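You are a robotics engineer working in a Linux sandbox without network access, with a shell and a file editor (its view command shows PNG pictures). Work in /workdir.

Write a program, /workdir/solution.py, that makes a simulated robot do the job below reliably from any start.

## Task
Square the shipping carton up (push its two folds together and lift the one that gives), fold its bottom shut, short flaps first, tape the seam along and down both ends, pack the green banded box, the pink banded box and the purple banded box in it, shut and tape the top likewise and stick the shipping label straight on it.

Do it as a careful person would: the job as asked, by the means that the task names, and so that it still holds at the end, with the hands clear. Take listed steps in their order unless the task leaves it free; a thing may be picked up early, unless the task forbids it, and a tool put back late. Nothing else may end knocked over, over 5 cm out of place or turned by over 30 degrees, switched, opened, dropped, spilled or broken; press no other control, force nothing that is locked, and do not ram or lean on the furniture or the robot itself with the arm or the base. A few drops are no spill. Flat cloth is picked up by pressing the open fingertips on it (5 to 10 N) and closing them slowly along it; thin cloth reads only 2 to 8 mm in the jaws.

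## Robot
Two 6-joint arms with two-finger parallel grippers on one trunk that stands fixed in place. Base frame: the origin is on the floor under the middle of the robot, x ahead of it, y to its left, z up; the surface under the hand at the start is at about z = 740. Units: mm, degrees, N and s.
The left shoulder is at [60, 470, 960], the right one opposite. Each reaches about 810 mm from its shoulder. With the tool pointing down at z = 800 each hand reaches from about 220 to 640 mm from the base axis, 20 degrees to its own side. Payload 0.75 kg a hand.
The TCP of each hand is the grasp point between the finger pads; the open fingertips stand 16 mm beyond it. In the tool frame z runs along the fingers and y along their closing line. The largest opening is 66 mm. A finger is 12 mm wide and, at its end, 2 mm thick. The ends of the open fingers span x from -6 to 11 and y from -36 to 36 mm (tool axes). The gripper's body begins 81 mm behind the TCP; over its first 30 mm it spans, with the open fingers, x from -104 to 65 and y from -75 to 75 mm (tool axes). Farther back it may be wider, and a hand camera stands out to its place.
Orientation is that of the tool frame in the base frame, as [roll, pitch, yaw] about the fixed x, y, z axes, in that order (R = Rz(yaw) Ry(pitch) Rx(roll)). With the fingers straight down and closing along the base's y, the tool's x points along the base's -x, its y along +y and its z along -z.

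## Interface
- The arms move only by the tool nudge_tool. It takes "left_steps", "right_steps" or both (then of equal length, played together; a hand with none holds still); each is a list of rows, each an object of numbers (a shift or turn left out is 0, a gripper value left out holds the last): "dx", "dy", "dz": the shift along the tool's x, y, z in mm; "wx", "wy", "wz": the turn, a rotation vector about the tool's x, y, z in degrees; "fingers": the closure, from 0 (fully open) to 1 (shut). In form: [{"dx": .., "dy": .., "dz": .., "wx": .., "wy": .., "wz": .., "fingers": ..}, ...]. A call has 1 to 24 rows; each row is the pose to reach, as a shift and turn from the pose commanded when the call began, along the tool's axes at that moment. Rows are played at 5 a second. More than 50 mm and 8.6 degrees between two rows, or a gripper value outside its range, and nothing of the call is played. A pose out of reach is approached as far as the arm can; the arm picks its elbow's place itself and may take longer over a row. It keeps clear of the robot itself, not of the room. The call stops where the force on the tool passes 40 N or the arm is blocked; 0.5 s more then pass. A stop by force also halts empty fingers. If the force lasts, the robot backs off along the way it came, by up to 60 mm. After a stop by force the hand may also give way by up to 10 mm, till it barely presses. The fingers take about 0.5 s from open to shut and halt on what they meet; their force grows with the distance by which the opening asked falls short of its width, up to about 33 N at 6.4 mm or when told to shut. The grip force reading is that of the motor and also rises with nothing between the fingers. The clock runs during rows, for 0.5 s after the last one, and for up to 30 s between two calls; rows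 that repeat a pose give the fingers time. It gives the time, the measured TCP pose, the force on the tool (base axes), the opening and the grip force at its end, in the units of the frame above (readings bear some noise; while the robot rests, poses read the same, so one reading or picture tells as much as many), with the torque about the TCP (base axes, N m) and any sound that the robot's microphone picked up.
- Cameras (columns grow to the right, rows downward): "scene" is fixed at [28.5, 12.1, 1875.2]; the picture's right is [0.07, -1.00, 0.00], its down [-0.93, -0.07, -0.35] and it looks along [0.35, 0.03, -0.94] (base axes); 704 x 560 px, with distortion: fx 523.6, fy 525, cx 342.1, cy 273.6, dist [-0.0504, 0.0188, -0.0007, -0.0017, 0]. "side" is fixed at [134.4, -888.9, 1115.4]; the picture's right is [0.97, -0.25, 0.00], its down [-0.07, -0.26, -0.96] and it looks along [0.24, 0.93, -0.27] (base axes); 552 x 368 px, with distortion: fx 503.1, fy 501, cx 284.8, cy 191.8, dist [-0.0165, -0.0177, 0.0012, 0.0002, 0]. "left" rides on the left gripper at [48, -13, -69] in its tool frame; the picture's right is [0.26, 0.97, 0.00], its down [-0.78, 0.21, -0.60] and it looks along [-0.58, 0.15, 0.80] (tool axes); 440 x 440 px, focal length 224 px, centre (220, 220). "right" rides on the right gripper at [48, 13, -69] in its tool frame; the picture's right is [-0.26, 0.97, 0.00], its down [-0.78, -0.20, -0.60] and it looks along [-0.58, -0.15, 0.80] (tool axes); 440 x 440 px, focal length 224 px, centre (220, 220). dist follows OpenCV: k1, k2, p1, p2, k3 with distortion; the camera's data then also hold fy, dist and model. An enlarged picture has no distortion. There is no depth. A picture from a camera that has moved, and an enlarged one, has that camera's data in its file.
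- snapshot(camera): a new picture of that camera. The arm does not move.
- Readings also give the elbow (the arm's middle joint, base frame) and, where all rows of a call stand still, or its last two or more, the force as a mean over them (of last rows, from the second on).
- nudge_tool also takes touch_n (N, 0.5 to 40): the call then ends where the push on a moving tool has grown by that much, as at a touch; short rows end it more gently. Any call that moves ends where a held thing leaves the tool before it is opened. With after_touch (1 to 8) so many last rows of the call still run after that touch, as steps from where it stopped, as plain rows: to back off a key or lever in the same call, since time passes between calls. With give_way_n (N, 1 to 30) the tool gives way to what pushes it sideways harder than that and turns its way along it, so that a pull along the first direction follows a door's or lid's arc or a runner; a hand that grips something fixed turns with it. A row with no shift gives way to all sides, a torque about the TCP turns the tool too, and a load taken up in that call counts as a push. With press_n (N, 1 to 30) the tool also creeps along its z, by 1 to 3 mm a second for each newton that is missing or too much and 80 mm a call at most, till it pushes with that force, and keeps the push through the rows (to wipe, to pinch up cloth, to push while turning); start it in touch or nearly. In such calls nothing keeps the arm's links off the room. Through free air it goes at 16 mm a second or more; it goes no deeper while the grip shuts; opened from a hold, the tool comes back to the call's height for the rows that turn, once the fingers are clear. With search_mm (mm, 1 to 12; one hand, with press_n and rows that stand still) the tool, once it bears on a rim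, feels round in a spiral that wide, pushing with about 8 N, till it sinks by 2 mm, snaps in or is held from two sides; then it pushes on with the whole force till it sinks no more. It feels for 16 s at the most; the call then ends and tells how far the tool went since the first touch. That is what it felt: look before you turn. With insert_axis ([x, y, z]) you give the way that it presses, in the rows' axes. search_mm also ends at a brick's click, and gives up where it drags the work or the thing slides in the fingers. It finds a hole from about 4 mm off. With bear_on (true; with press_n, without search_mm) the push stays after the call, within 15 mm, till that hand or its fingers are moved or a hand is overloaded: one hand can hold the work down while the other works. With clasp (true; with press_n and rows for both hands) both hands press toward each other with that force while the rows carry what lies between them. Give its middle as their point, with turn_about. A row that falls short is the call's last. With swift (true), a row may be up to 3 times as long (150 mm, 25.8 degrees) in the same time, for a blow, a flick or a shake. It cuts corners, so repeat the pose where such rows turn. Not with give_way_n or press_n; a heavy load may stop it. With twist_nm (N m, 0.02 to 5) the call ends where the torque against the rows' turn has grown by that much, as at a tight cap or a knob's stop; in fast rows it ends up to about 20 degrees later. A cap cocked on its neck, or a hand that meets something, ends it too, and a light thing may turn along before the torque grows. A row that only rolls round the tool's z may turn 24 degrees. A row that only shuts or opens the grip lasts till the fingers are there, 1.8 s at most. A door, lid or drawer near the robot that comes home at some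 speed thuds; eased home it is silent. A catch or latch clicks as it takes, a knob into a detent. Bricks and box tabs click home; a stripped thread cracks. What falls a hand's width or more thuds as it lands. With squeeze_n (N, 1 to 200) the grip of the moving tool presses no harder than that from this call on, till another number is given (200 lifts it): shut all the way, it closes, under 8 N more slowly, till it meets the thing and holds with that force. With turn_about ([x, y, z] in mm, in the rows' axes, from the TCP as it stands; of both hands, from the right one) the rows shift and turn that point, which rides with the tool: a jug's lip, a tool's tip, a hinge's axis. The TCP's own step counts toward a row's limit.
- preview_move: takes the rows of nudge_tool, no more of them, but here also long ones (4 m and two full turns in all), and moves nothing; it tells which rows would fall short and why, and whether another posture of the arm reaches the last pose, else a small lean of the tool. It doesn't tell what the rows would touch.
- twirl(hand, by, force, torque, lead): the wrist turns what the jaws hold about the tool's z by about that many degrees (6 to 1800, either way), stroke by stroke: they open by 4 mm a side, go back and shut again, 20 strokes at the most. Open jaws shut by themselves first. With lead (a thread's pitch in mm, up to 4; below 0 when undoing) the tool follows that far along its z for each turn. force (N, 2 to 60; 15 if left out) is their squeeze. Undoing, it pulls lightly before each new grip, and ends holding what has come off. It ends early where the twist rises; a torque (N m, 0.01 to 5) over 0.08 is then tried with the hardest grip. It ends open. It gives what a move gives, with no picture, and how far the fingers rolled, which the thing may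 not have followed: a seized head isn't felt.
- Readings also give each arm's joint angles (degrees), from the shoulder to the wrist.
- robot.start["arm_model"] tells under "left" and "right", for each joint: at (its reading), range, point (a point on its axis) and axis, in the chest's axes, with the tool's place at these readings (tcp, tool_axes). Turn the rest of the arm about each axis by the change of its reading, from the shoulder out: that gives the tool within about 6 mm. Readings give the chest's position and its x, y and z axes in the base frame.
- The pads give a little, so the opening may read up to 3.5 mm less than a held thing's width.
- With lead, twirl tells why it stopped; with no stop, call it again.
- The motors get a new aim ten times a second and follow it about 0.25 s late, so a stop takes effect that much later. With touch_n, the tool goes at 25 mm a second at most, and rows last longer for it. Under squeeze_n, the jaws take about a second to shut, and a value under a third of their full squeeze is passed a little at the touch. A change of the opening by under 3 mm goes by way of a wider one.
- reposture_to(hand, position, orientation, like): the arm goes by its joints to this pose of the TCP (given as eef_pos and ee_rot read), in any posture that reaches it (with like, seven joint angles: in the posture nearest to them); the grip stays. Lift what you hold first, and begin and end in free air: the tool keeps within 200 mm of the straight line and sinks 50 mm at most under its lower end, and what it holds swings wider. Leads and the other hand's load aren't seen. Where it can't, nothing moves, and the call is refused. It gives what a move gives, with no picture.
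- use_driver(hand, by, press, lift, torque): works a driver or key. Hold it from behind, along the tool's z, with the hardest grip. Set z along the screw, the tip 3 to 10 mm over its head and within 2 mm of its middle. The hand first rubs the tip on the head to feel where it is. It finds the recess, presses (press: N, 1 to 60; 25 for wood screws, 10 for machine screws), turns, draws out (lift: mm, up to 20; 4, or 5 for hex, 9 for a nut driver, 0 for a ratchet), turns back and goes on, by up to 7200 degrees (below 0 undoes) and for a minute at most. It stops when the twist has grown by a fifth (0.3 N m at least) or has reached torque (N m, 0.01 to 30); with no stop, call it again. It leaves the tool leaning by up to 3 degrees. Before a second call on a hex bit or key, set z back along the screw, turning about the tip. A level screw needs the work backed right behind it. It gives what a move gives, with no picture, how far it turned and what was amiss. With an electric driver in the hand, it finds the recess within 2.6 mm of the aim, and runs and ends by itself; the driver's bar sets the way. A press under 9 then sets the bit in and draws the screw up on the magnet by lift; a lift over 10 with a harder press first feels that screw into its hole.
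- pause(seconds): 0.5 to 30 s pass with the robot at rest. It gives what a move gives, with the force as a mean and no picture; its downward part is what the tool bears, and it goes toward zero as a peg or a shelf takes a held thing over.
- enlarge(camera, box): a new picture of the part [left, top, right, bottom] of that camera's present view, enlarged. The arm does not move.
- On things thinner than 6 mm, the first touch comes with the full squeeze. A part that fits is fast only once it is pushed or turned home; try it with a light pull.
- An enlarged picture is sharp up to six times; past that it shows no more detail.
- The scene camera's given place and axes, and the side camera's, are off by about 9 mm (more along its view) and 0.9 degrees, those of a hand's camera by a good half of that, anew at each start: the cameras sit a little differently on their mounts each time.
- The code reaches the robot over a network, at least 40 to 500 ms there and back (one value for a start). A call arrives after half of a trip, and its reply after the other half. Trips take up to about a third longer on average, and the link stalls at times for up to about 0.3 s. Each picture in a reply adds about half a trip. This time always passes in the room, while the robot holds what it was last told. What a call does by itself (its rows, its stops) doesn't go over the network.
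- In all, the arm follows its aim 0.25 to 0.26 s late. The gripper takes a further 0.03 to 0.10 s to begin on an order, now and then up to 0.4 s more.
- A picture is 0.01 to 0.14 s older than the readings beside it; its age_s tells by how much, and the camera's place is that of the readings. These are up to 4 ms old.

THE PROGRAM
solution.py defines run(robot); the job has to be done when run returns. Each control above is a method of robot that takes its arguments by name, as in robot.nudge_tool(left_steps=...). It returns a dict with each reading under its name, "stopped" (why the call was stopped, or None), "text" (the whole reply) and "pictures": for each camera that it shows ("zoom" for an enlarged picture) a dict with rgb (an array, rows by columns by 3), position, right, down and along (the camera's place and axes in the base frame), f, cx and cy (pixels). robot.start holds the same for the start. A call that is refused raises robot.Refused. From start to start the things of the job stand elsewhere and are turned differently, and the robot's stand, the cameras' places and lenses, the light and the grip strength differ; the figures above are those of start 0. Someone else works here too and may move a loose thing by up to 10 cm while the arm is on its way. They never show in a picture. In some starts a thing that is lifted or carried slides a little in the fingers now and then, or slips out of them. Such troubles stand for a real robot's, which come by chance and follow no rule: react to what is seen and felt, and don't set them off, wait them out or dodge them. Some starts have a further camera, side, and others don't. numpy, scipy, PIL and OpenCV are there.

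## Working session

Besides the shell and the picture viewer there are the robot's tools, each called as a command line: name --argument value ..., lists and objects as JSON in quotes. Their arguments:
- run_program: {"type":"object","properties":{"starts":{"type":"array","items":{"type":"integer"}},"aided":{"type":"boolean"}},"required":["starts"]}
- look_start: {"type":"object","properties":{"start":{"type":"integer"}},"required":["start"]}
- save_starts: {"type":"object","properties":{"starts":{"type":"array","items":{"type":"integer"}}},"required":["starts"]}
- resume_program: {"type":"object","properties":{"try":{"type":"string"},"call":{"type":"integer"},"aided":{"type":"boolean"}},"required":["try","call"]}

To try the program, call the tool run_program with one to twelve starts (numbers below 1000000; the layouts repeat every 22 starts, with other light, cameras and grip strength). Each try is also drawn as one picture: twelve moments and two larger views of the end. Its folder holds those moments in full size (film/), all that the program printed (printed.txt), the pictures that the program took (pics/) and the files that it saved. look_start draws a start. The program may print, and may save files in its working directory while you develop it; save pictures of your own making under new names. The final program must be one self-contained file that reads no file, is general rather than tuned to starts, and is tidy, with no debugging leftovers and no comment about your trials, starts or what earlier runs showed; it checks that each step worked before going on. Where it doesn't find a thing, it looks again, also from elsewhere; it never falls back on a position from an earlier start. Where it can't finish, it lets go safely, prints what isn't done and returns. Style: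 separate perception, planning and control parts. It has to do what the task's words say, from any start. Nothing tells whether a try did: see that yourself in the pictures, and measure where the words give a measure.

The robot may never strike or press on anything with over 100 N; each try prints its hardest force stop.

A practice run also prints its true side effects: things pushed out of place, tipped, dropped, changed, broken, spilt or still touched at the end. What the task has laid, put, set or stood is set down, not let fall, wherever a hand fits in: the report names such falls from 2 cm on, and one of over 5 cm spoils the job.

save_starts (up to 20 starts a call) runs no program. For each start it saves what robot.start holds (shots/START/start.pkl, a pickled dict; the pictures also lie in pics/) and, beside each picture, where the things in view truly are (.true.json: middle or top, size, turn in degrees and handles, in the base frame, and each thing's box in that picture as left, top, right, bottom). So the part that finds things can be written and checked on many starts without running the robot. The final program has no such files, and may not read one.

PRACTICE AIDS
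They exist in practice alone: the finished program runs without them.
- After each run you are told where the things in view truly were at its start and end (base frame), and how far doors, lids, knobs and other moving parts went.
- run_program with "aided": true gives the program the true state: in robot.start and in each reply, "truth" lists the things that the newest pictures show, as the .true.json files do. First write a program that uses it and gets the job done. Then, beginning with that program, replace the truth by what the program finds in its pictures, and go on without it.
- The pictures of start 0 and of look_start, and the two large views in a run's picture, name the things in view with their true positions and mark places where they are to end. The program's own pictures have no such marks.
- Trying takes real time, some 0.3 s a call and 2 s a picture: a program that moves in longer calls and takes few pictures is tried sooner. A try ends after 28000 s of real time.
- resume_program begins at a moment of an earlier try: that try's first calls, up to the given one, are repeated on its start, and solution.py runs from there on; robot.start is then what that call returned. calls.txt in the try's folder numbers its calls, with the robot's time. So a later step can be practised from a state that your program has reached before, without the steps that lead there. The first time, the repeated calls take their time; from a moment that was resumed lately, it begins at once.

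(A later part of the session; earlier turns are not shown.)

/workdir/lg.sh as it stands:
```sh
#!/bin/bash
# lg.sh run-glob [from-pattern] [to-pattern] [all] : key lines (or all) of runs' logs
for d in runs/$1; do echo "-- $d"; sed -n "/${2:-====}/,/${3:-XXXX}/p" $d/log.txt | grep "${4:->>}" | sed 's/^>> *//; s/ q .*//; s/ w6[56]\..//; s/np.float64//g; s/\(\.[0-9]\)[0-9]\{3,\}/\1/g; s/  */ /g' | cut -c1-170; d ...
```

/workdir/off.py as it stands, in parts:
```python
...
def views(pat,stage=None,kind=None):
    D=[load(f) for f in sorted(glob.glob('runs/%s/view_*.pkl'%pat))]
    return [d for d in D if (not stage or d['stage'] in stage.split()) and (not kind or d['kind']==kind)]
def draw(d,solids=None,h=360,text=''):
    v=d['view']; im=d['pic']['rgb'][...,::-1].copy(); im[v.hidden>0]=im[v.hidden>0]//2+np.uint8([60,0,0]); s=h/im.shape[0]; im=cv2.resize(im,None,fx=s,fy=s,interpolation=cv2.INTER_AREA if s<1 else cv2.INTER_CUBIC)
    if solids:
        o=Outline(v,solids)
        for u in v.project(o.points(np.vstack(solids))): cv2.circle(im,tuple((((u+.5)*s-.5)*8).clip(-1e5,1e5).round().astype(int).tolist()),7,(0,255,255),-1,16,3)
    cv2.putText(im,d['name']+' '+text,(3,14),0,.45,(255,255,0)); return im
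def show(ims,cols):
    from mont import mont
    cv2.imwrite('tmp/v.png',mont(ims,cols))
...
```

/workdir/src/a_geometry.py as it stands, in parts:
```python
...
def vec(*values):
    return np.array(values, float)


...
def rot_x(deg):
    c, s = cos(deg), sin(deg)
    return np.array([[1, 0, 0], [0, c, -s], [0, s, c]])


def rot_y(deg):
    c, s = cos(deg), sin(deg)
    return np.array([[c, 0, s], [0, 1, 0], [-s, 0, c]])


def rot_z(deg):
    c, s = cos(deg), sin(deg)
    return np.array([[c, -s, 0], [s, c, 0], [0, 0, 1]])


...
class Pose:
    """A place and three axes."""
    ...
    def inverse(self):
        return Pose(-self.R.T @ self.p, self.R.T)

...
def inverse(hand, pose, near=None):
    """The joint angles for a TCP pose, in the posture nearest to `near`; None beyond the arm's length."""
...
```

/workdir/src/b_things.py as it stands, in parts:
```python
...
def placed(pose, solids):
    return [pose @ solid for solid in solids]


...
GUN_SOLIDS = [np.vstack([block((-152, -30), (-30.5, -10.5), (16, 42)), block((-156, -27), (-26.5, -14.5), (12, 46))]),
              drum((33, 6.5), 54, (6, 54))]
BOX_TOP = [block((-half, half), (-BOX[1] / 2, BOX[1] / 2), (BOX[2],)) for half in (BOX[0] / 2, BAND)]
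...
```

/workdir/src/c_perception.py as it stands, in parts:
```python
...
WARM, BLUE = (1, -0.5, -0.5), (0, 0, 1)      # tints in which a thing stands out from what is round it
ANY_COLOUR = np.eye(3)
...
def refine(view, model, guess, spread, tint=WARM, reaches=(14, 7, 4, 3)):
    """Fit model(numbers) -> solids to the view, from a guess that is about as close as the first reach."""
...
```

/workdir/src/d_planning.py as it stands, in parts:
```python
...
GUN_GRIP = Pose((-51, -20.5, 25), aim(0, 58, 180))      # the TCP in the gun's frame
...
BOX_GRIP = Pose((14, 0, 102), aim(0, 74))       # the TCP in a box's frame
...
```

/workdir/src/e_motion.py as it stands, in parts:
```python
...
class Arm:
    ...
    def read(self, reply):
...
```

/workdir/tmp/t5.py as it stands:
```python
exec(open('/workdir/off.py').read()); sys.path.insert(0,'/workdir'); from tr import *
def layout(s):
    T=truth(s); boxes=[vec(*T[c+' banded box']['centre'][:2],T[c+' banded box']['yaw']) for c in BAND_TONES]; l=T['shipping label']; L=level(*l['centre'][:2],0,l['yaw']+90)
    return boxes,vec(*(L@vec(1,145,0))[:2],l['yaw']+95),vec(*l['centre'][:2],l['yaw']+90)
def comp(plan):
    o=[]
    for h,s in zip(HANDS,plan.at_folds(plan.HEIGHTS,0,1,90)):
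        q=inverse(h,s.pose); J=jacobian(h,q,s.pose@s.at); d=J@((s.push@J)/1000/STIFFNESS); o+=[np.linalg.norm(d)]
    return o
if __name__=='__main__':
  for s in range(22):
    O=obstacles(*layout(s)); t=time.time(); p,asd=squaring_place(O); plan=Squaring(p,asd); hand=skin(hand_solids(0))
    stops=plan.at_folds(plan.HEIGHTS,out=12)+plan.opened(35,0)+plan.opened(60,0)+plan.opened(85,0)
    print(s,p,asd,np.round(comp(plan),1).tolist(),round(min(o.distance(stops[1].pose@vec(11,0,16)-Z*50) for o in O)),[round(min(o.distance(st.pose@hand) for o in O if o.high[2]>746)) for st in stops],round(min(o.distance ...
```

```bash
cd /workdir && ./lg.sh '059_start33' '==== square' '==== stand' . | sed -n '14,50p' | cut -c1-140; ./lg.sh '060_start42' '==== stand' '==== fold_bottom_longs' . | cut -c1-150 | head -40
```

```text
 #61 t111 r tip 341 -184 743 err -4.6 -2.7 -2.0 r0.9 F -10 -10 18 w0.0
 #62 t112 l tip 344 245 741 err -2.1 2.6 -0.1 r0.6 F -4 4 16 w0.1
 #62 t112 r tip 341 -184 741 err -4.5 -2.6 -0.1 r1.0 F -13 -14 25 w0.0
table [ 0. 0. -0.5] [ 0. 0. -2.1]
 #63 t114 l tip 344 237 743 err -1.9 -0.7 0.0 r0.2 F -6 9 5 w0.1
 #63 t114 r tip 341 -176 746 err -1.2 2.3 -2.1 r0.3 F -7 -9 3 w0.0
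height {'left': (742.9), 'right': (746.2)} {'left': (0.0), 'right': (-2.1)}
 #64 t116 l tip 344 237 743 err -1.6 -0.2 0.9 r0.4 F -6 10 5 w0.1
 #64 t116 r tip 341 -176 748 err -0.8 2.5 -0.3 r0.4 F -7 -8 5 w0.0
height {'left': (742.9), 'right': (746.2)} {'left': (0.8), 'right': (1.7)}
 #65 t118 l tip 344 237 742 err -1.1 0.7 -0.1 r0.2 F -8 10 6 w0.1
 #65 t118 r tip 341 -176 747 err -2.4 2.6 -1.2 r0.4 F -6 -8 4 w0.0
height {'left': (742.9), 'right': (746.2)} {'left': (-0.9), 'right': (-0.9)}
 #66 t120 l tip 344 237 743 err -0.6 0.6 -0.7 r0.1 F 0 8 -7 w0.1
 #66 t120 r tip 341 -176 747 err -1.3 2.6 -1.2 r0.5 F -1 -8 -8 w0.0
rise 0 7 span 411.1
 #67 t121 l tip 344 237 743 err 0.0 -0.8 -0.4 r0.3 F 0 11 -7 w0.1
 #67 t121 r tip 341 -175 767 err -1.7 1.4 -2.2 r0.6 F 8 -3 -8 w0.0
rise 20 9 span 410.5
 #68 t122 l tip 344 237 743 err 1.1 -1.4 -0.1 r0.6 F 2 11 -6 w0.1
 #68 t122 r tip 341 -172 792 err -1.1 1.1 -0.7 r1.0 F 8 -6 -6 w0.0
rise 45 11 span 410.2
 #69 t124 l tip 344 237 743 err 2.1 -0.6 0.2 r0.6 F -1 14 -6 w0.1
 #69 t124 r tip 341 -168 817 err 1.4 1.8 2.2 r1.1 F 1 -13 -5 w0.0
rise 70 12 span 410.5
 #70 t125 l tip 344 237 743 err 3.1 -1.1 0.3 r0.9 F 3 15 -6 w0.1
 #70 t125 r tip 341 -168 817 err 2.5 3.2 3.7 r1.6 F 0 -14 -3 w0.0
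rise 70 15 span 408.9
 #71 t126 l tip 344 237 743 err -0.7 -12.6 1.7 r1.8 F 0 14 -7 w0.1
 #71 t126 r tip 341 -164 837 err -2.4 17.6 12.1 r2.8 F 1 -11 1 w0.0
rise 90 18 span 385.8
 #72 t130 l tip 338 114 749 err 7.4 84.9 -6.6 r35.9 F 1 0 1 w0.1
 #72 t130 r tip 338 -158 896 err -0.8 -14.0 -33.8 r2.1 F -4 -5 4 w0.0
!! #72 ['stopped in row 13 (left hand): the force on the tool passed its limit at 40 N (the readings are from after the stop); the commanded
 #73 t134 l tip 338 114 749 err 4.6 3.8 -1.0 r1.4 F 1 6 2 w0.1
 #73 t134 r tip 338 -134 897 err 2.0 8.5 11.1 r1.5 F -11 -14 19 w0.0
 #74 t140 l tip 338 40 921 err 6.0 12.3 -11.4 r1.9 F -2 11 -9 w0.1
-- runs/060_start42
==== stand #79 t189
#80 true [383.3 -7.8 826. ] az 90.0 up [100 0 0] th 86 
seen [383.8 -7.9 89.9 86. ] 1.00 0.95
 #81 t192 l tip 364 162 961 err 0.9 2.0 0.6 r0.7 F -10 3 0 w59.3
 #81 t192 r tip 364 -177 961 err 0.7 -1.4 -2.3 r0.8 F -10 -3 1 w58.8
#82 true [383.3 -7.8 826. ] az 90.0 up [100 0 0] th 86 
seen [383.9 -7.8 89.9 85.9] 1.00 0.94
 #83 t194 l tip 364 139 851 err 0.6 -0.5 -0.2 r0.4 F -8 4 3 w59.3
 #83 t194 r tip 364 -154 851 err -2.5 1.0 -1.1 r0.6 F -8 -4 4 w58.8
 #84 t196 r tip 364 -154 851 err -0.3 1.8 -0.8 r0.3 F -2 -1 2 w58.8
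 #85 t198 l tip 364 117 851 err 4.2 0.8 0.3 r0.6 F -1 11 3 w59.3
 #85 t198 r tip 364 -132 851 err 3.1 -1.9 0.0 r0.5 F -8 -12 2 w58.8
 #86 t204 l tip 391 137 941 err 3.9 3.9 0.5 r1.0 F 9 5 -9 w59.4
 #86 t204 r tip 391 -112 941 err 1.4 -3.4 0.1 r0.9 F 9 -5 -8 w58.9
 #87 t205 l tip 393 144 923 err 6.3 4.8 7.4 r1.8 F 9 6 -3 w59.3
 #87 t205 r tip 393 -105 923 err 3.4 -4.9 0.9 r0.7 F 0 -10 -7 w58.9
 #88 t208 l tip 393 144 906 err 4.8 5.3 1.1 r1.2 F 2 2 2 w59.0
 #88 t208 r tip 393 -105 906 err 3.7 -5.6 1.8 r0.8 F 1 -1 4 w58.9
 #89 t210 l tip 393 170 908 err 1.6 0.1 1.2 r0.5 F 7 -4 -8 w59.2
 #89 t210 r tip 393 -130 908 err -0.8 -0.3 -0.4 r0.4 F 7 5 -7 w59.3
 #90 t212 l tip 393 190 1038 err -2.2 0.7 0.2 r0.7 F 1 -2 -6 w59.2
 #90 t212 r tip 393 -150 1038 err 1.0 -2.1 0.2 r0.5 F 1 0 -7 w59.3
 #91 t217 l tip 320 320 1080 err 0.4 2.0 2.4 r0.5 F 3 -1 -2 w59.2
 #91 t217 r tip 320 -320 1080 err -0.9 -3.4 0.7 r0.9 F 4 2 -2 w59.3
==== fold_bottom_shorts #91 t217
#92 true [465.4 17.9 888.1] az 88.4 up [ 0 0 -100] th 91 
seen [389. 18.8 86.8 86.6] 1.00 0.08
#93 true [465.4 17.9 888.1] az 88.4 up [ 0 0 -100] th 91 
seen [466.7 18.9 88.4 87.9] 1.00 0.79
 #94 t225 l tip 484 220 1011 err 0.4 -0.2 -3.8 r0.5 F -9 6 -2 w0.0
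 #94 t225 r tip 473 -182 1011 err -1.0 2.2 -0.9 r0.6 F -8 -7 -2 w0.0
#95 true [465.5 18. 888.1] az 88.4 up [ 0 0 -100] th 91 
seen [467.5 19.2 87.6 88. ] 1.00 0.80
 #96 t228 l tip 486 177 1011 err -0.7 0.4 -0.7 r0.2 F -8 7 -2 w0.0
 #96 t228 r tip 473 -139 1011 err -0.9 1.3 0.6 r0.5 F -9 -8 -5 w0.0
 #97 t233 l tip 484 121 924 err -0.2 0.7 -5.4 r1.1 F 12 -16 4 w0.0
 #97 t233 r tip 476 -84 924 err -1.7 0.4 -5.8 r1.0 F 15 19 5 w0.0
 #99 t262 l tip 485 147 1020 err 0.6 -1.5 -5.8 r0.8 F 12 -11 2 w0.0
 #99 t262 r tip 474 -110 1020 err 0.1 1.7 -5.4 r0.6 F 8 9 1 w0.0
```

```bash
cd /workdir && cat > tmp/a1.py <<'E'
exec(open('off.py').read())
D=views('0[56][09]_start[345][347]','pack','hand')
print([d['name'] for d in D])
D=[d for d in D if d['arms']['left'][2]<60]
show([draw(d,None,300) for d in D[:8]],4)
E
python3 tmp/a1.py
```

```text
['059_33#226', '059_33#238', '059_33#248', '059_33#255', '059_33#265', '059_33#275', '060_54#230', '060_54#237', '060_54#247', '060_54#256']
```

View /workdir/tmp/v.png

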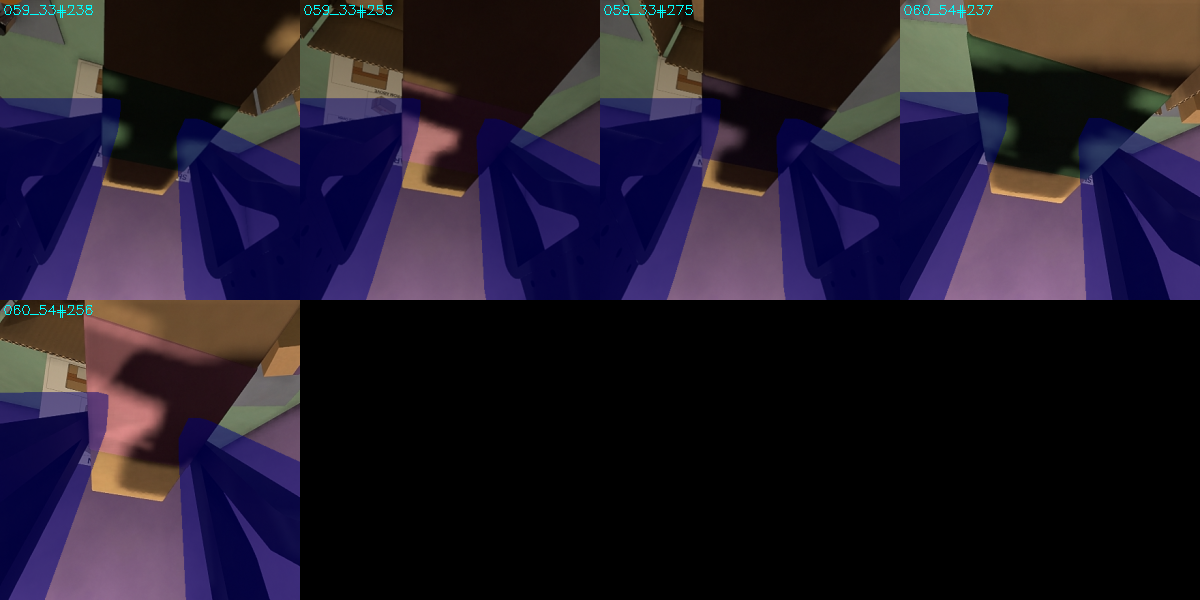

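```bash
cd /workdir && cat > tmp/a2.py <<'E'
exec(open('off.py').read())
D=[d for d in views('0[56][09]_start*','pack','hand') if d['arms']['left'][2]<60]
ims=[]
for d in D:
    v=d['view']; tool=Pose(*d['arms']['left'][3:5])
    def model(n):
        grip=Pose(BOX_GRIP.p+(n[0],n[3],n[1]),rot_x(n[4])@rot_y(n[2])@BOX_GRIP.R)
        return placed(tool@grip.inverse(),BOX_TOP)
    best=None
    for p in (0,-8,8,-16,16):
      for dx in (0,-8,8):
        s=refine(v,model,(dx,0,p,0,0),(10,8,10,2,4),ANY_COLOUR,(6,4,2,1.5))
        if best is None or s.fitting>best.fitting+0.02: best=s
    print(d['name'],best.numbers,'%.2f %.2f'%(best.in_sight,best.fitting),'f %.0f'%v.focal,'w',d['arms']['left'][2])
    ims.append(draw(d,model(best.numbers),300))
show(ims[:16],4)
E
python3 tmp/a2.py
```

```text
059_27#235 [-1.4  3.   1.7 -0.1  0.1] 0.36 1.00 f 224 w 54.6
059_27#255 [-1.4  2.9  2.   0.  -0. ] 0.36 1.00 f 224 w 54.6
059_27#275 [0.5 7.6 2.5 0.2 0.2] 0.40 0.97 f 224 w 54.5
059_30#243 [5.3 7.1 3.  0.3 0.5] 0.40 1.00 f 224 w 54.7
059_30#261 [-0.8  3.9  3.1  0.5  0.2] 0.40 1.00 f 224 w 54.7
059_30#280 [-0.1  5.2  0.8  0.4  0.3] 0.39 1.00 f 224 w 54.8
059_33#238 [-4.4  0.7 -0.3 -0.4 -0.4] 0.33 1.00 f 224 w 54.6
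059_33#255 [-0.9 -0.9  1.4 -0.2  0. ] 0.36 1.00 f 224 w 54.7
059_33#275 [-6.6  0.5 -0.3 -0.2 -0.2] 0.35 0.97 f 224 w 54.3
059_42#247 [-0.4  0.9 -0.3  0.2 -0. ] 0.35 1.00 f 224 w 54.4
059_42#263 [-1.2 -1.1 -0.2  0.4 -0.1] 0.32 1.00 f 224 w 54.6
059_42#281 [-0.6  0.6  0.2  0.2  0.6] 0.33 1.00 f 224 w 54.4
060_54#237 [-1.3 -0.2 -0.5 -0.2  0.3] 0.35 1.00 f 224 w 54.5
060_54#256 [2.2 7.2 6.7 0.1 0.2] 0.42 1.00 f 224 w 54.2
```

View /workdir/tmp/v.png

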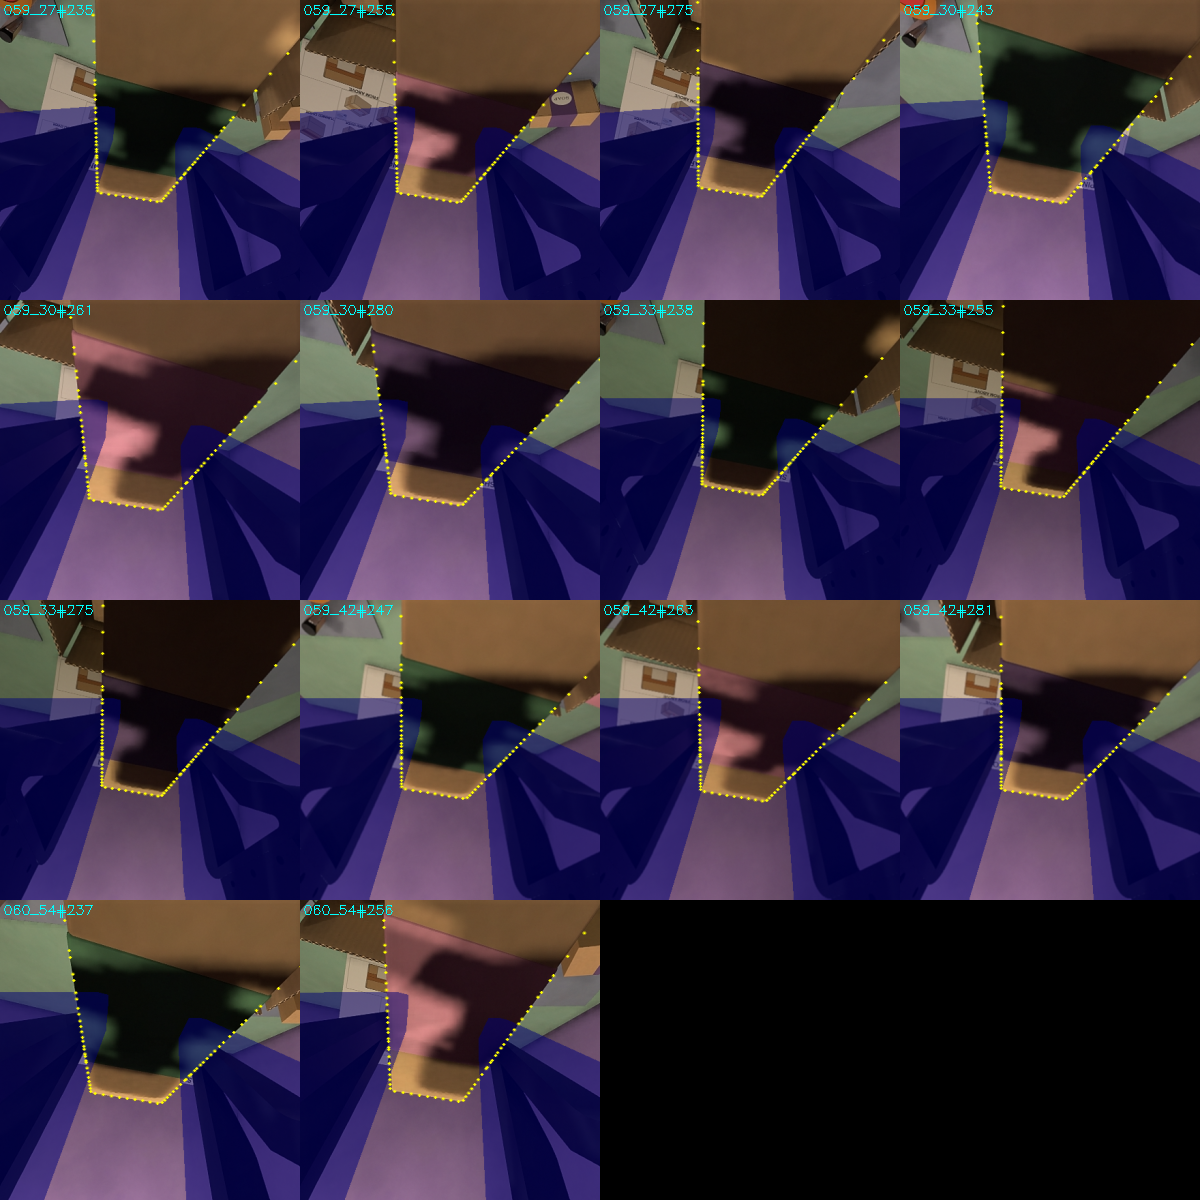

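```bash
cd /workdir && cat > tmp/a3.py <<'E'
exec(open('off.py').read())
D=[d for d in views('0[56][09]_start*','take_gun take_gun2 put_gun_back put_gun_back2','hand') if d['arms']['right'][2]<30]
ims=[]
for d in D:
    v=d['view']; tool=Pose(*d['arms']['right'][3:5])
    def model(n):
        grip=Pose(GUN_GRIP.p+(n[0],n[3],n[1]),rot_z(n[4])@rot_y(n[2])@GUN_GRIP.R)
        return placed(tool@grip.inverse(),GUN_SOLIDS)
    s=refine(v,model,(0,0,0,0,0),(6,6,6,2,3),WARM,(10,6,4,2))
    g=d['T'].get('red tape gun'); t=''
    if g: t=[tool.inverse()@vec(*g['centre']),tool.inverse()@vec(*g['handles'][0])]
    print(d['name'],d['stage'],s.numbers,'%.2f %.2f'%(s.in_sight,s.fitting),'w',d['arms']['right'][2],*t)
    ims.append(draw(d,model(s.numbers),250))
show(ims[:6]+ims[-6:],6)
E
python3 tmp/a3.py;  ./lg.sh '059_start27' '==== take_gun2' 'XXX' . | tail -8 | cut -c1-150
```

```text
059_27#131 take_gun [ 1.4  0.5 -0.3  0.5  0.5] 0.23 0.79 w 21.9 [ 43.7 -17.3  23.4] [-35.7   0.2 -26.7]
059_27#134 take_gun [ 1.4  0.7 -0.4  0.4  0. ] 0.23 0.76 w 21.9 [ 40.2 -20.3  19.7] [-39.6  -4.1 -28.1]
059_27#175 put_gun_back [-1.1 -0.2  0.8  0.1 -0.2] 0.24 0.34 w 21.5 [ 51.7 -19.8  30.2] [-25.7  -3.9 -23.6]
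059_27#331 take_gun2 [ 3.7  0.7 -0.7  0.5  0.6] 0.22 0.86 w 21.8 [ 40.7 -17.   23.1] [-37.3  -0.3 -27.1]
059_27#335 take_gun2 [ 3.1  1.3 -2.1  0.3  0.6] 0.00 0.00 w 0.0 [137.3  77.4 180.2] [117.6 169.6 195.9]
059_27#379 put_gun_back2 [ 1.5 -0.3 -0.1 -0.1 -1. ] 0.00 0.00 w 0.0 [130.8  78.5 186.8] [112.1 171.2 201.3]
059_30#137 take_gun [ 2.3  1.4 -0.5  0.7  0.3] 0.26 0.78 w 22.0 [34.4 -9.5 18.5] [-44.6   7.3 -31.7]
059_30#140 take_gun [ 1.1  0.4 -1.8  0.1 -0.2] 0.26 0.56 w 22.0 [ 46.6 -11.   18.6] [-29.6   6.1 -34.9]
059_30#185 put_gun_back [-3.1 -0.4  0.2  0.2  1.4] 0.27 0.64 w 21.9 [54.8 -9.1 27.7] [-17.8   7.2 -31.2]
059_30#332 take_gun2 [0.5 0.4 0.3 0.5 0.9] 0.26 0.75 w 22.1 [37.3 -8.6 19.4] [-42.    6.3 -30.9]
059_30#335 take_gun2 [ 0.3  1.2 -2.1  0.5  0.4] 0.25 0.81 w 22.1 [ 49.  -10.5  19.9] [-27.2   6.  -33.9]
059_30#378 put_gun_back2 [-1.7  0.8 -0.2  0.4  1.4] 0.26 0.56 w 22.1 [ 52.6 -10.8  24.1] [-20.8   5.8 -34.1]
059_33#135 take_gun [ 0.8  1.   0.8  0.6 -0.6] 0.26 0.56 w 21.7 [ 44.5 -18.7  24.1] [-33.9   1.  -25.6]
059_33#138 take_gun [ 0.6  1.7 -1.   0.6 -0.4] 0.24 0.83 w 21.6 [ 42.5 -22.1  21.2] [-36.7  -4.3 -29. ]
059_33#176 put_gun_back [-1.6  1.2 -2.2  0.4  1.7] 0.25 0.90 w 21.8 [ 44.7 -20.8  24.7] [-32.7  -5.7 -28.9]
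059_33#328 take_gun2 [ 0.3  0.5 -0.2  0.5  0. ] 0.24 0.63 w 22.0 [ 44.7 -16.8  24.8] [-34.5  -0.7 -25.5]
059_33#331 take_gun2 [ 1.   1.6 -0.3  0.7 -0.1] 0.24 0.87 w 21.9 [ 42.2 -22.6  19.6] [-37.6  -5.  -28. ]
059_33#373 put_gun_back2 [-1.4  0.9 -2.1  0.3  1.6] 0.25 0.90 w 21.9 [ 43.6 -21.8  23.5] [-33.5  -6.3 -28.9]
059_42#140 take_gun [ 5.7  1.7 -2.7  0.5  0.7] 0.20 1.00 w 21.8 [ 36.2 -17.6  22.6] [-42.3  -0.8 -28.9]
059_42#144 take_gun [ 4.3 -0.  -0.5 -0.2 -1. ] 0.20 0.40 w 21.8 [ 34.3 -18.   22.3] [-44.9  -1.7 -27.6]
059_42#186 put_gun_back [ 0.6  0.1 -0.7 -0.  -0. ] 0.21 0.38 w 21.5 [ 37.3 -17.1  24.8] [-40.3  -2.3 -27.8]
059_42#336 take_gun2 [ 4.   1.3 -1.6  0.4  0.6] 0.22 0.93 w 21.9 [ 38.9 -18.3  22. ] [-40.2  -1.6 -28.9]
059_42#339 take_gun2 [ 2.8  0.2 -0.9 -0.1 -0.6] 0.22 0.48 w 21.9 [ 36.  -19.1  20.9] [-43.   -2.9 -28.3]
059_42#383 put_gun_back2 [-1.2  1.  -1.7  0.4  0.9] 0.22 0.59 w 21.7 [ 41.7 -17.5  26.2] [-34.9  -2.3 -28.1]
060_47#135 take_gun [ 1.5 -0.   0.3 -0.  -0.4] 0.26 0.45 w 21.9 [ 42.9 -18.4  23.7] [-36.5  -1.6 -25.7]
060_47#138 take_gun [ 1.9 -0.2 -1.6  0.1  0.8] 0.25 0.45 w 21.9 [ 40.5 -20.8  25.6] [-32.3  -3.7 -33.4]
060_54#134 take_gun [ 2.8  0.7 -0.9  0.2 -0.2] 0.21 0.88 w 21.8 [ 33.1 -15.1  18. ] [-45.9   2.5 -31.6]
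060_54#138 take_gun [ 2.8  1.  -2.6  0.3  0.3] 0.22 0.78 w 21.8 [ 40.5 -11.3  22.4] [-35.7   6.3 -31.8]
060_54#183 put_gun_back [-0.2  0.4 -1.3 -0.   0.4] 0.22 0.43 w 22.0 [42.4 -8.8 23.6] [-34.2   5.7 -29.6]
 #378 t872 r tip 463 -221 989 err -0.4 0.9 1.1 r0.1 F -10 -3 -3 w0.0
 #380 t876 r tip 400 -239 925 err 1.1 0.4 -2.7 r0.4 F 16 7 0 w0.0
 #381 t881 r tip 372 -281 759 err 19.8 14.6 34.2 r5.7 F -5 -3 18 w2.7
!! #381 ['stopped in row 23 (right hand): the force on the tool passed its limit at 43 N (the readings are from after the stop); the commanded pose is
 #382 t883 r tip 372 -281 759 err 20.2 12.9 34.4 r5.8 F -2 -2 4 w0.0
 #382 t883 l tip 320 320 1080 err 0.2 0.2 -1.3 r0.3 F 2 -2 2 w0.0
!! #382 ['stopped in row 4 (right hand): the force on the tool passed its limit at 44 N (the readings are from after the stop); the commanded pose is 
TROUBLE the robot stopped in row 4 (right hand): the force on the tool passed its limit at 44 N (the readings are from after the stop); the commanded 
```

View /workdir/tmp/v.png

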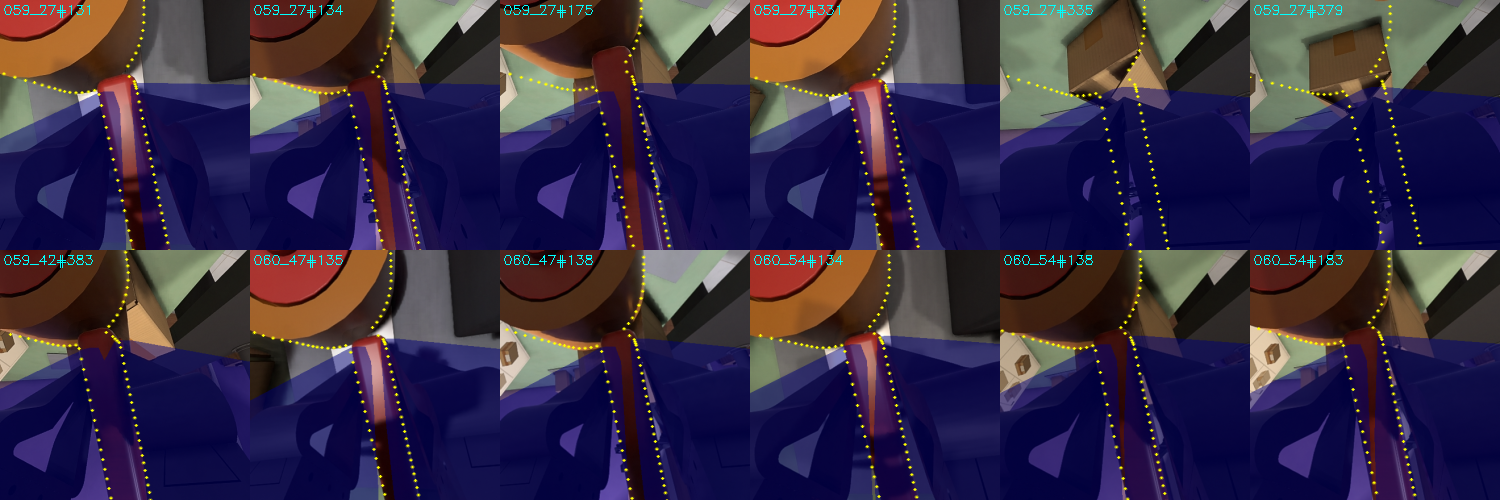

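```bash
cd /workdir && ./lg.sh '060_start47' '==== tape' 'XXX' . | sed -n '10,50p' | cut -c1-130; grep -c . runs/060_start47/calls.txt; sed -n '134,136p' runs/060_start47/calls.txt | cut -c1-300; cat dry.py
```

```text
 #145 t370 l tip 333 -19 960 err 1.0 2.4 2.6 r0.8 F 1 -2 13
 #146 t371 l tip 333 -19 957 err 0.8 2.3 5.3 r0.4 F 0 0 24
 #147 t372 l tip 333 -19 962 err 2.3 6.4 -0.0 r1.4 F 2 0 10
 #148 t376 r tip 611 -198 1005 err -0.4 1.6 -1.4 r0.6 F -16 -2 -4 w21.9
 #149 t376 r tip 608 -196 1005 err 0.9 0.0 -8.5 r1.0 F 20 2 -7 w21.9
 #150 t378 r tip 608 -196 1005 err -0.3 0.9 -7.5 r0.7 F 14 2 -8 w21.9
 #151 t379 r tip 608 -196 1005 err 0.5 1.5 -1.8 r0.3 F 3 1 -11 w21.9
 #152 t380 r tip 596 -187 1005 err -3.5 5.6 2.6 r1.3 F 22 1 -6 w22.2
 #153 t382 r tip 589 -182 1005 err -4.1 3.6 2.3 r1.2 F 22 0 -6 w23.1
 !! ['heard: rip']
 #154 t384 r tip 584 -178 1027 err -5.7 6.2 -0.4 r1.2 F 7 -1 -11 w24.5
wall -122 [ 7.9 1.6 -0.3] 24.5
 #155 t386 r tip 584 -178 1049 err -6.7 6.8 1.1 r1.3 F 6 -1 -11 w24.5
 #156 t388 r tip 608 -196 1049 err -1.5 -0.4 3.8 r0.0 F -15 -3 -6 w21.6
 #157 t391 r tip 608 -196 1005 err -0.3 -0.6 6.1 r0.7 F 1 -1 1 w21.5
 #158 t392 r tip 608 -196 1005 err -0.9 -0.5 4.3 r0.5 F 2 0 -1 w21.5
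 #159 t393 r tip 608 -196 1005 err -0.6 -0.1 3.6 r0.3 F -11 -2 -2 w21.5
 #160 t394 r tip 608 -196 1005 err 0.4 -0.2 -0.1 r0.4 F -16 -3 -5 w21.5
 #161 t396 r tip 596 -187 1005 err -5.7 10.8 0.1 r1.7 F 21 1 -7 w23.5
 #162 t397 r tip 585 -180 1005 err -4.9 7.2 -0.6 r1.5 F 23 0 -7 w25.1
 #163 t400 r tip 577 -174 1027 err -3.2 3.6 -2.1 r1.4 F 22 0 -7 w25.7
wall -114 [ 3.6 0.6 -3.4] 25.7
 #164 t402 r tip 577 -174 1049 err -3.7 4.2 -3.8 r1.2 F 9 -2 -11 w25.9
 #165 t405 r tip 608 -196 1049 err -0.2 0.9 -1.3 r0.4 F -16 -2 -6 w22.7
 #166 t407 r tip 608 -196 1005 err -0.1 0.9 0.8 r0.4 F -1 0 1 w22.7
 #167 t409 r tip 596 -187 1005 err -9.4 13.6 -0.5 r2.3 F 21 1 -7 w24.7
 #168 t410 r tip 581 -176 1005 err -2.9 3.0 0.2 r0.9 F 22 -2 -7 w25.2
 #169 t413 r tip 577 -173 1027 err -5.5 6.3 -3.3 r1.7 F 11 -4 -11 w26.3
wall -113 [ 6.8 1.9 -4.6] 26.3
 #170 t415 r tip 577 -173 1049 err -6.5 7.4 -3.1 r1.7 F 10 -1 -11 w26.6
 #171 t418 r tip 608 -196 1049 err -0.6 1.2 -0.9 r0.5 F -16 -2 -5 w23.4
TROUBLE the tape does not take on the carton's end
171
134 346.7 s nudge_tool
135 347.0 s snapshot
136 351.9 s nudge_tool
# offline reach / clearance check of the whole job for the 22 layouts:  python3 dry.py [layouts] 
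exec(open('/workdir/tmp/t5.py').read().split("if __name__")[0])
from scipy.spatial import cKDTree
log=lambda *a:None
def dense(solids,n=3):
    o=[]
    for s in solids:
        for t in np.linspace(0,.5,n): o.append((s[:,None]*t+s[None]*(1-t)).reshape(-1,3))
    return np.unique((np.vstack(o)/4).round(),axis=0)*4 if False else np.unique(np.vstack(o).round(),axis=0)
HS={}
def hand_pts(w):
    w=round(w/6)*6
    if w not in HS: HS[w]=dense(hand_solids(w),2)
    return HS[w]
def boxdist(P,c):
    o=c[0]; A=np.array([c[4]-o,c[2]-o,c[1]-o]); L=np.linalg.norm(A,axis=1); l=(P-o)@(A/L[:,None]).T; b=np.maximum(-l,l-L)
    return (np.linalg.norm(np.maximum(b,0),axis=1)+np.minimum(b.max(1),0)).min()
class Fake:
    Refused=Exception
    def __init__(s,st): s.start=st
def dry(s,stages):
    st=start(s); T=truth(s); T2={k.replace('shipping ','').replace('carton ',''):v for k,v in T.items()}; K,_=true_box(T2); b,g,l=layout(s)
    if 'red tape gun' in T: g=vec(*T['red tape gun']['centre'][:2],T['red tape gun']['yaw'])
    job=Job(Fake(st)); m=job.motion; job.place=vec(*K.p[:2],heading(K.R[:,0]),2); job.boxes=dict(zip(BAND_TONES,b)); job.gun,job.label=g,l
    there=dict(job.boxes); worst={}; held=[None]; n=[0]
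    def note(k,v,lim):
        k=(NOW[0],k)
        if v<lim and v<worst.get(k,(1e9,))[0]: worst[k]=(v,sys._getframe(2).f_back and line())
    def line():
        f=sys._getframe()
        while f and not (f.f_locals.get('self') is job and f.f_code.co_name not in('rest','close_on','home_in')): f=f.f_back
        return SRC[f.f_lineno-1].strip()[:60] if f else ''
    def play(rows,free):
        plans={h:m.arms[h].commands(r,free) for h,r in rows.items()}; n[0]+=1; m.sounds+=['rip']*4
        O=obstacles(there.values(),g,l)
        if held[0]=='gun' or NOW[0].startswith(('take_gun','put_gun')): O=O[:2*len(there)]+O[-2:]
        C=job.carton.model(job.place) if free else []
        for k in range(len(next(iter(rows.values())))):
            for h in rows:
                a=m.arms[h]; q=plans[h][k][0]; a.angles=q.copy(); a.goal_angles=q; a.aim=rows[h][k]; a.way=plans[h][k][1]
                if a.aim.fingers is not None: a.width=66*(1-a.aim.fingers)
                note(h[0]+' margin',joint_margin(q),5); note(h[0]+' q5',abs(q[4]),13); note(h[0]+' slack',606-np.linalg.norm(arm_points(h,q)[1]-SHOULDER[h]),25)
            P={h:m.arms[h].pose@hand_pts(m.arms[h].width) for h in HANDS}
            F={}
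            for h in HANDS:
                e,w,R=arm_points(h,m.arms[h].angles); F[h]=np.vstack([np.linspace(e,w,8),np.linspace(w,w+90*R[:,2],3)])
            note('hands',cKDTree(P['left']).query(P['right'])[0].min(),12)
            note('arms',min(cKDTree(np.vstack([P[h],F[h]])).query(F[o])[0].min() for h,o in(HANDS,HANDS[::-1])),75)
            for h in rows:
                Q=P[h]
                if held[0]=='gun' and h=='right' and job.gun_grip is not None:
                    G=m.right.pose@job.gun_grip.inverse(); Gp=G@np.vstack([dense(GUN_SOLIDS[:1],2),GUN_SOLIDS[1],drum(ROLLER,13,(4,54))]); Q=np.vstack([Q,Gp]) if free else Q
                    note('gun-left',cKDTree(P['left']).query(Gp)[0].min(),10)
                if held[0] in BAND_TONES and h=='left' and free: Q=np.vstack([Q,m.left.pose@held[1]@dense([block((-73,73),(-28,28),(0,108))],3)])
                for i,o in enumerate(O): note(h[0]+' obst%d'%(i-len(O)),min(o.distance(Q),o.distance(F[h])-35),5 if o.high[2]>746 else 0)
                if len(C): note(h[0]+' carton',min(min(boxdist(Q,c),boxdist(F[h],c)-35) for c in C),6)
                note(h[0]+' wall',620-Q[:,1].max(),0); note(h[0]+' table',Q[:,2].min()-TABLE,-1)
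            if NOW[0]=='lay_out' and not free and m.left.tip[2]<755:
                d=m.left.tip-m.right.tip; fp=level(*(m.left.tip+m.right.tip)[:2]/2,745,heading(d))@np.vstack([block(np.linspace(-204,204,25),(-149,149),(0,)),block((-204,204),np.linspace(-149,149,21),(0,))])
                for i,o in enumerate(O[:-1]): note('drag obst%d'%(i-len(O)),o.distance(fp*[1,1,0]),2)
        return True
    m.play=play; m.settle=lambda *a:None; m.wait=lambda s:None
    def grip(h,f):
        a=m.arms[h]; a.width=66*(1-f); held[0]=None
        if f==1 and 'gun' in NOW[0]: a.width=22; held[0]='gun'
        if f==1 and 'pack' in NOW[0]: a.width=54; held[:]=[cur[0],BOX_GRIP.inverse()]
        return a.width
    m.grip=grip; cur=[None]; pb=job.pack_box
    def pack_box(c,slot): cur[0]=c; del there[c]; pb(c,slot)
    job.pack_box=pack_box
    def find():
        if NOW[0].startswith("over") and 0: pass
        if job.place[3]>80: job.place[3]=90
        return job.carton.pose(job.place)
    job.find_carton=find; job.eyes.hand=job.eyes.scene=lambda *a:None
    def home(h,num,vp,find): m.travel(**{h:vp(num)}); return num
    job.home_in=home; rf=job.raise_fold
    def raise_fold(plan,w): m.together([plan.at_folds(w,9),plan.at_folds(w,0),plan.at_folds(w,0,12,70)],step=10,free=False); return 'open'
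    job.raise_fold=raise_fold; NOW[0]='start'; m.travel(0,**REST); m.travel(0,**TUCKED); m.travel(0,**REST)
    for f in stages:
        NOW[0]=f
        try: getattr(job,f.rstrip('23'))()
        except Trouble as e: worst[(f,'TROUBLE '+str(e))]=(0,''); break
    return worst
SRC=''.join(open(f).read() for f in sorted(glob.glob('/workdir/src/[a-y]_*.py'))).split('\n')
def one(s): return dry(s,ALL.split()[2:int(os.environ.get('N',99))])
if __name__=='__main__':
    import multiprocessing as mp
    L=[int(a) for a in sys.argv[1:]] or range(22); A={}
    for s,w in zip(L,mp.Pool(2).map(one,L)):
        for k,v in w.items(): A.setdefault(k,[]).append((round(v[0]),s,v[1]))
    order=['start']+ALL.split()
    for k in sorted(A,key=lambda k:(order.index(k[0]),k[1])): v=sorted(A[k]); print(*k,'n%d'%len(v),' '.join('%d@%d'%x[:2] for x in v[:4]),'|',v[0][2])
```

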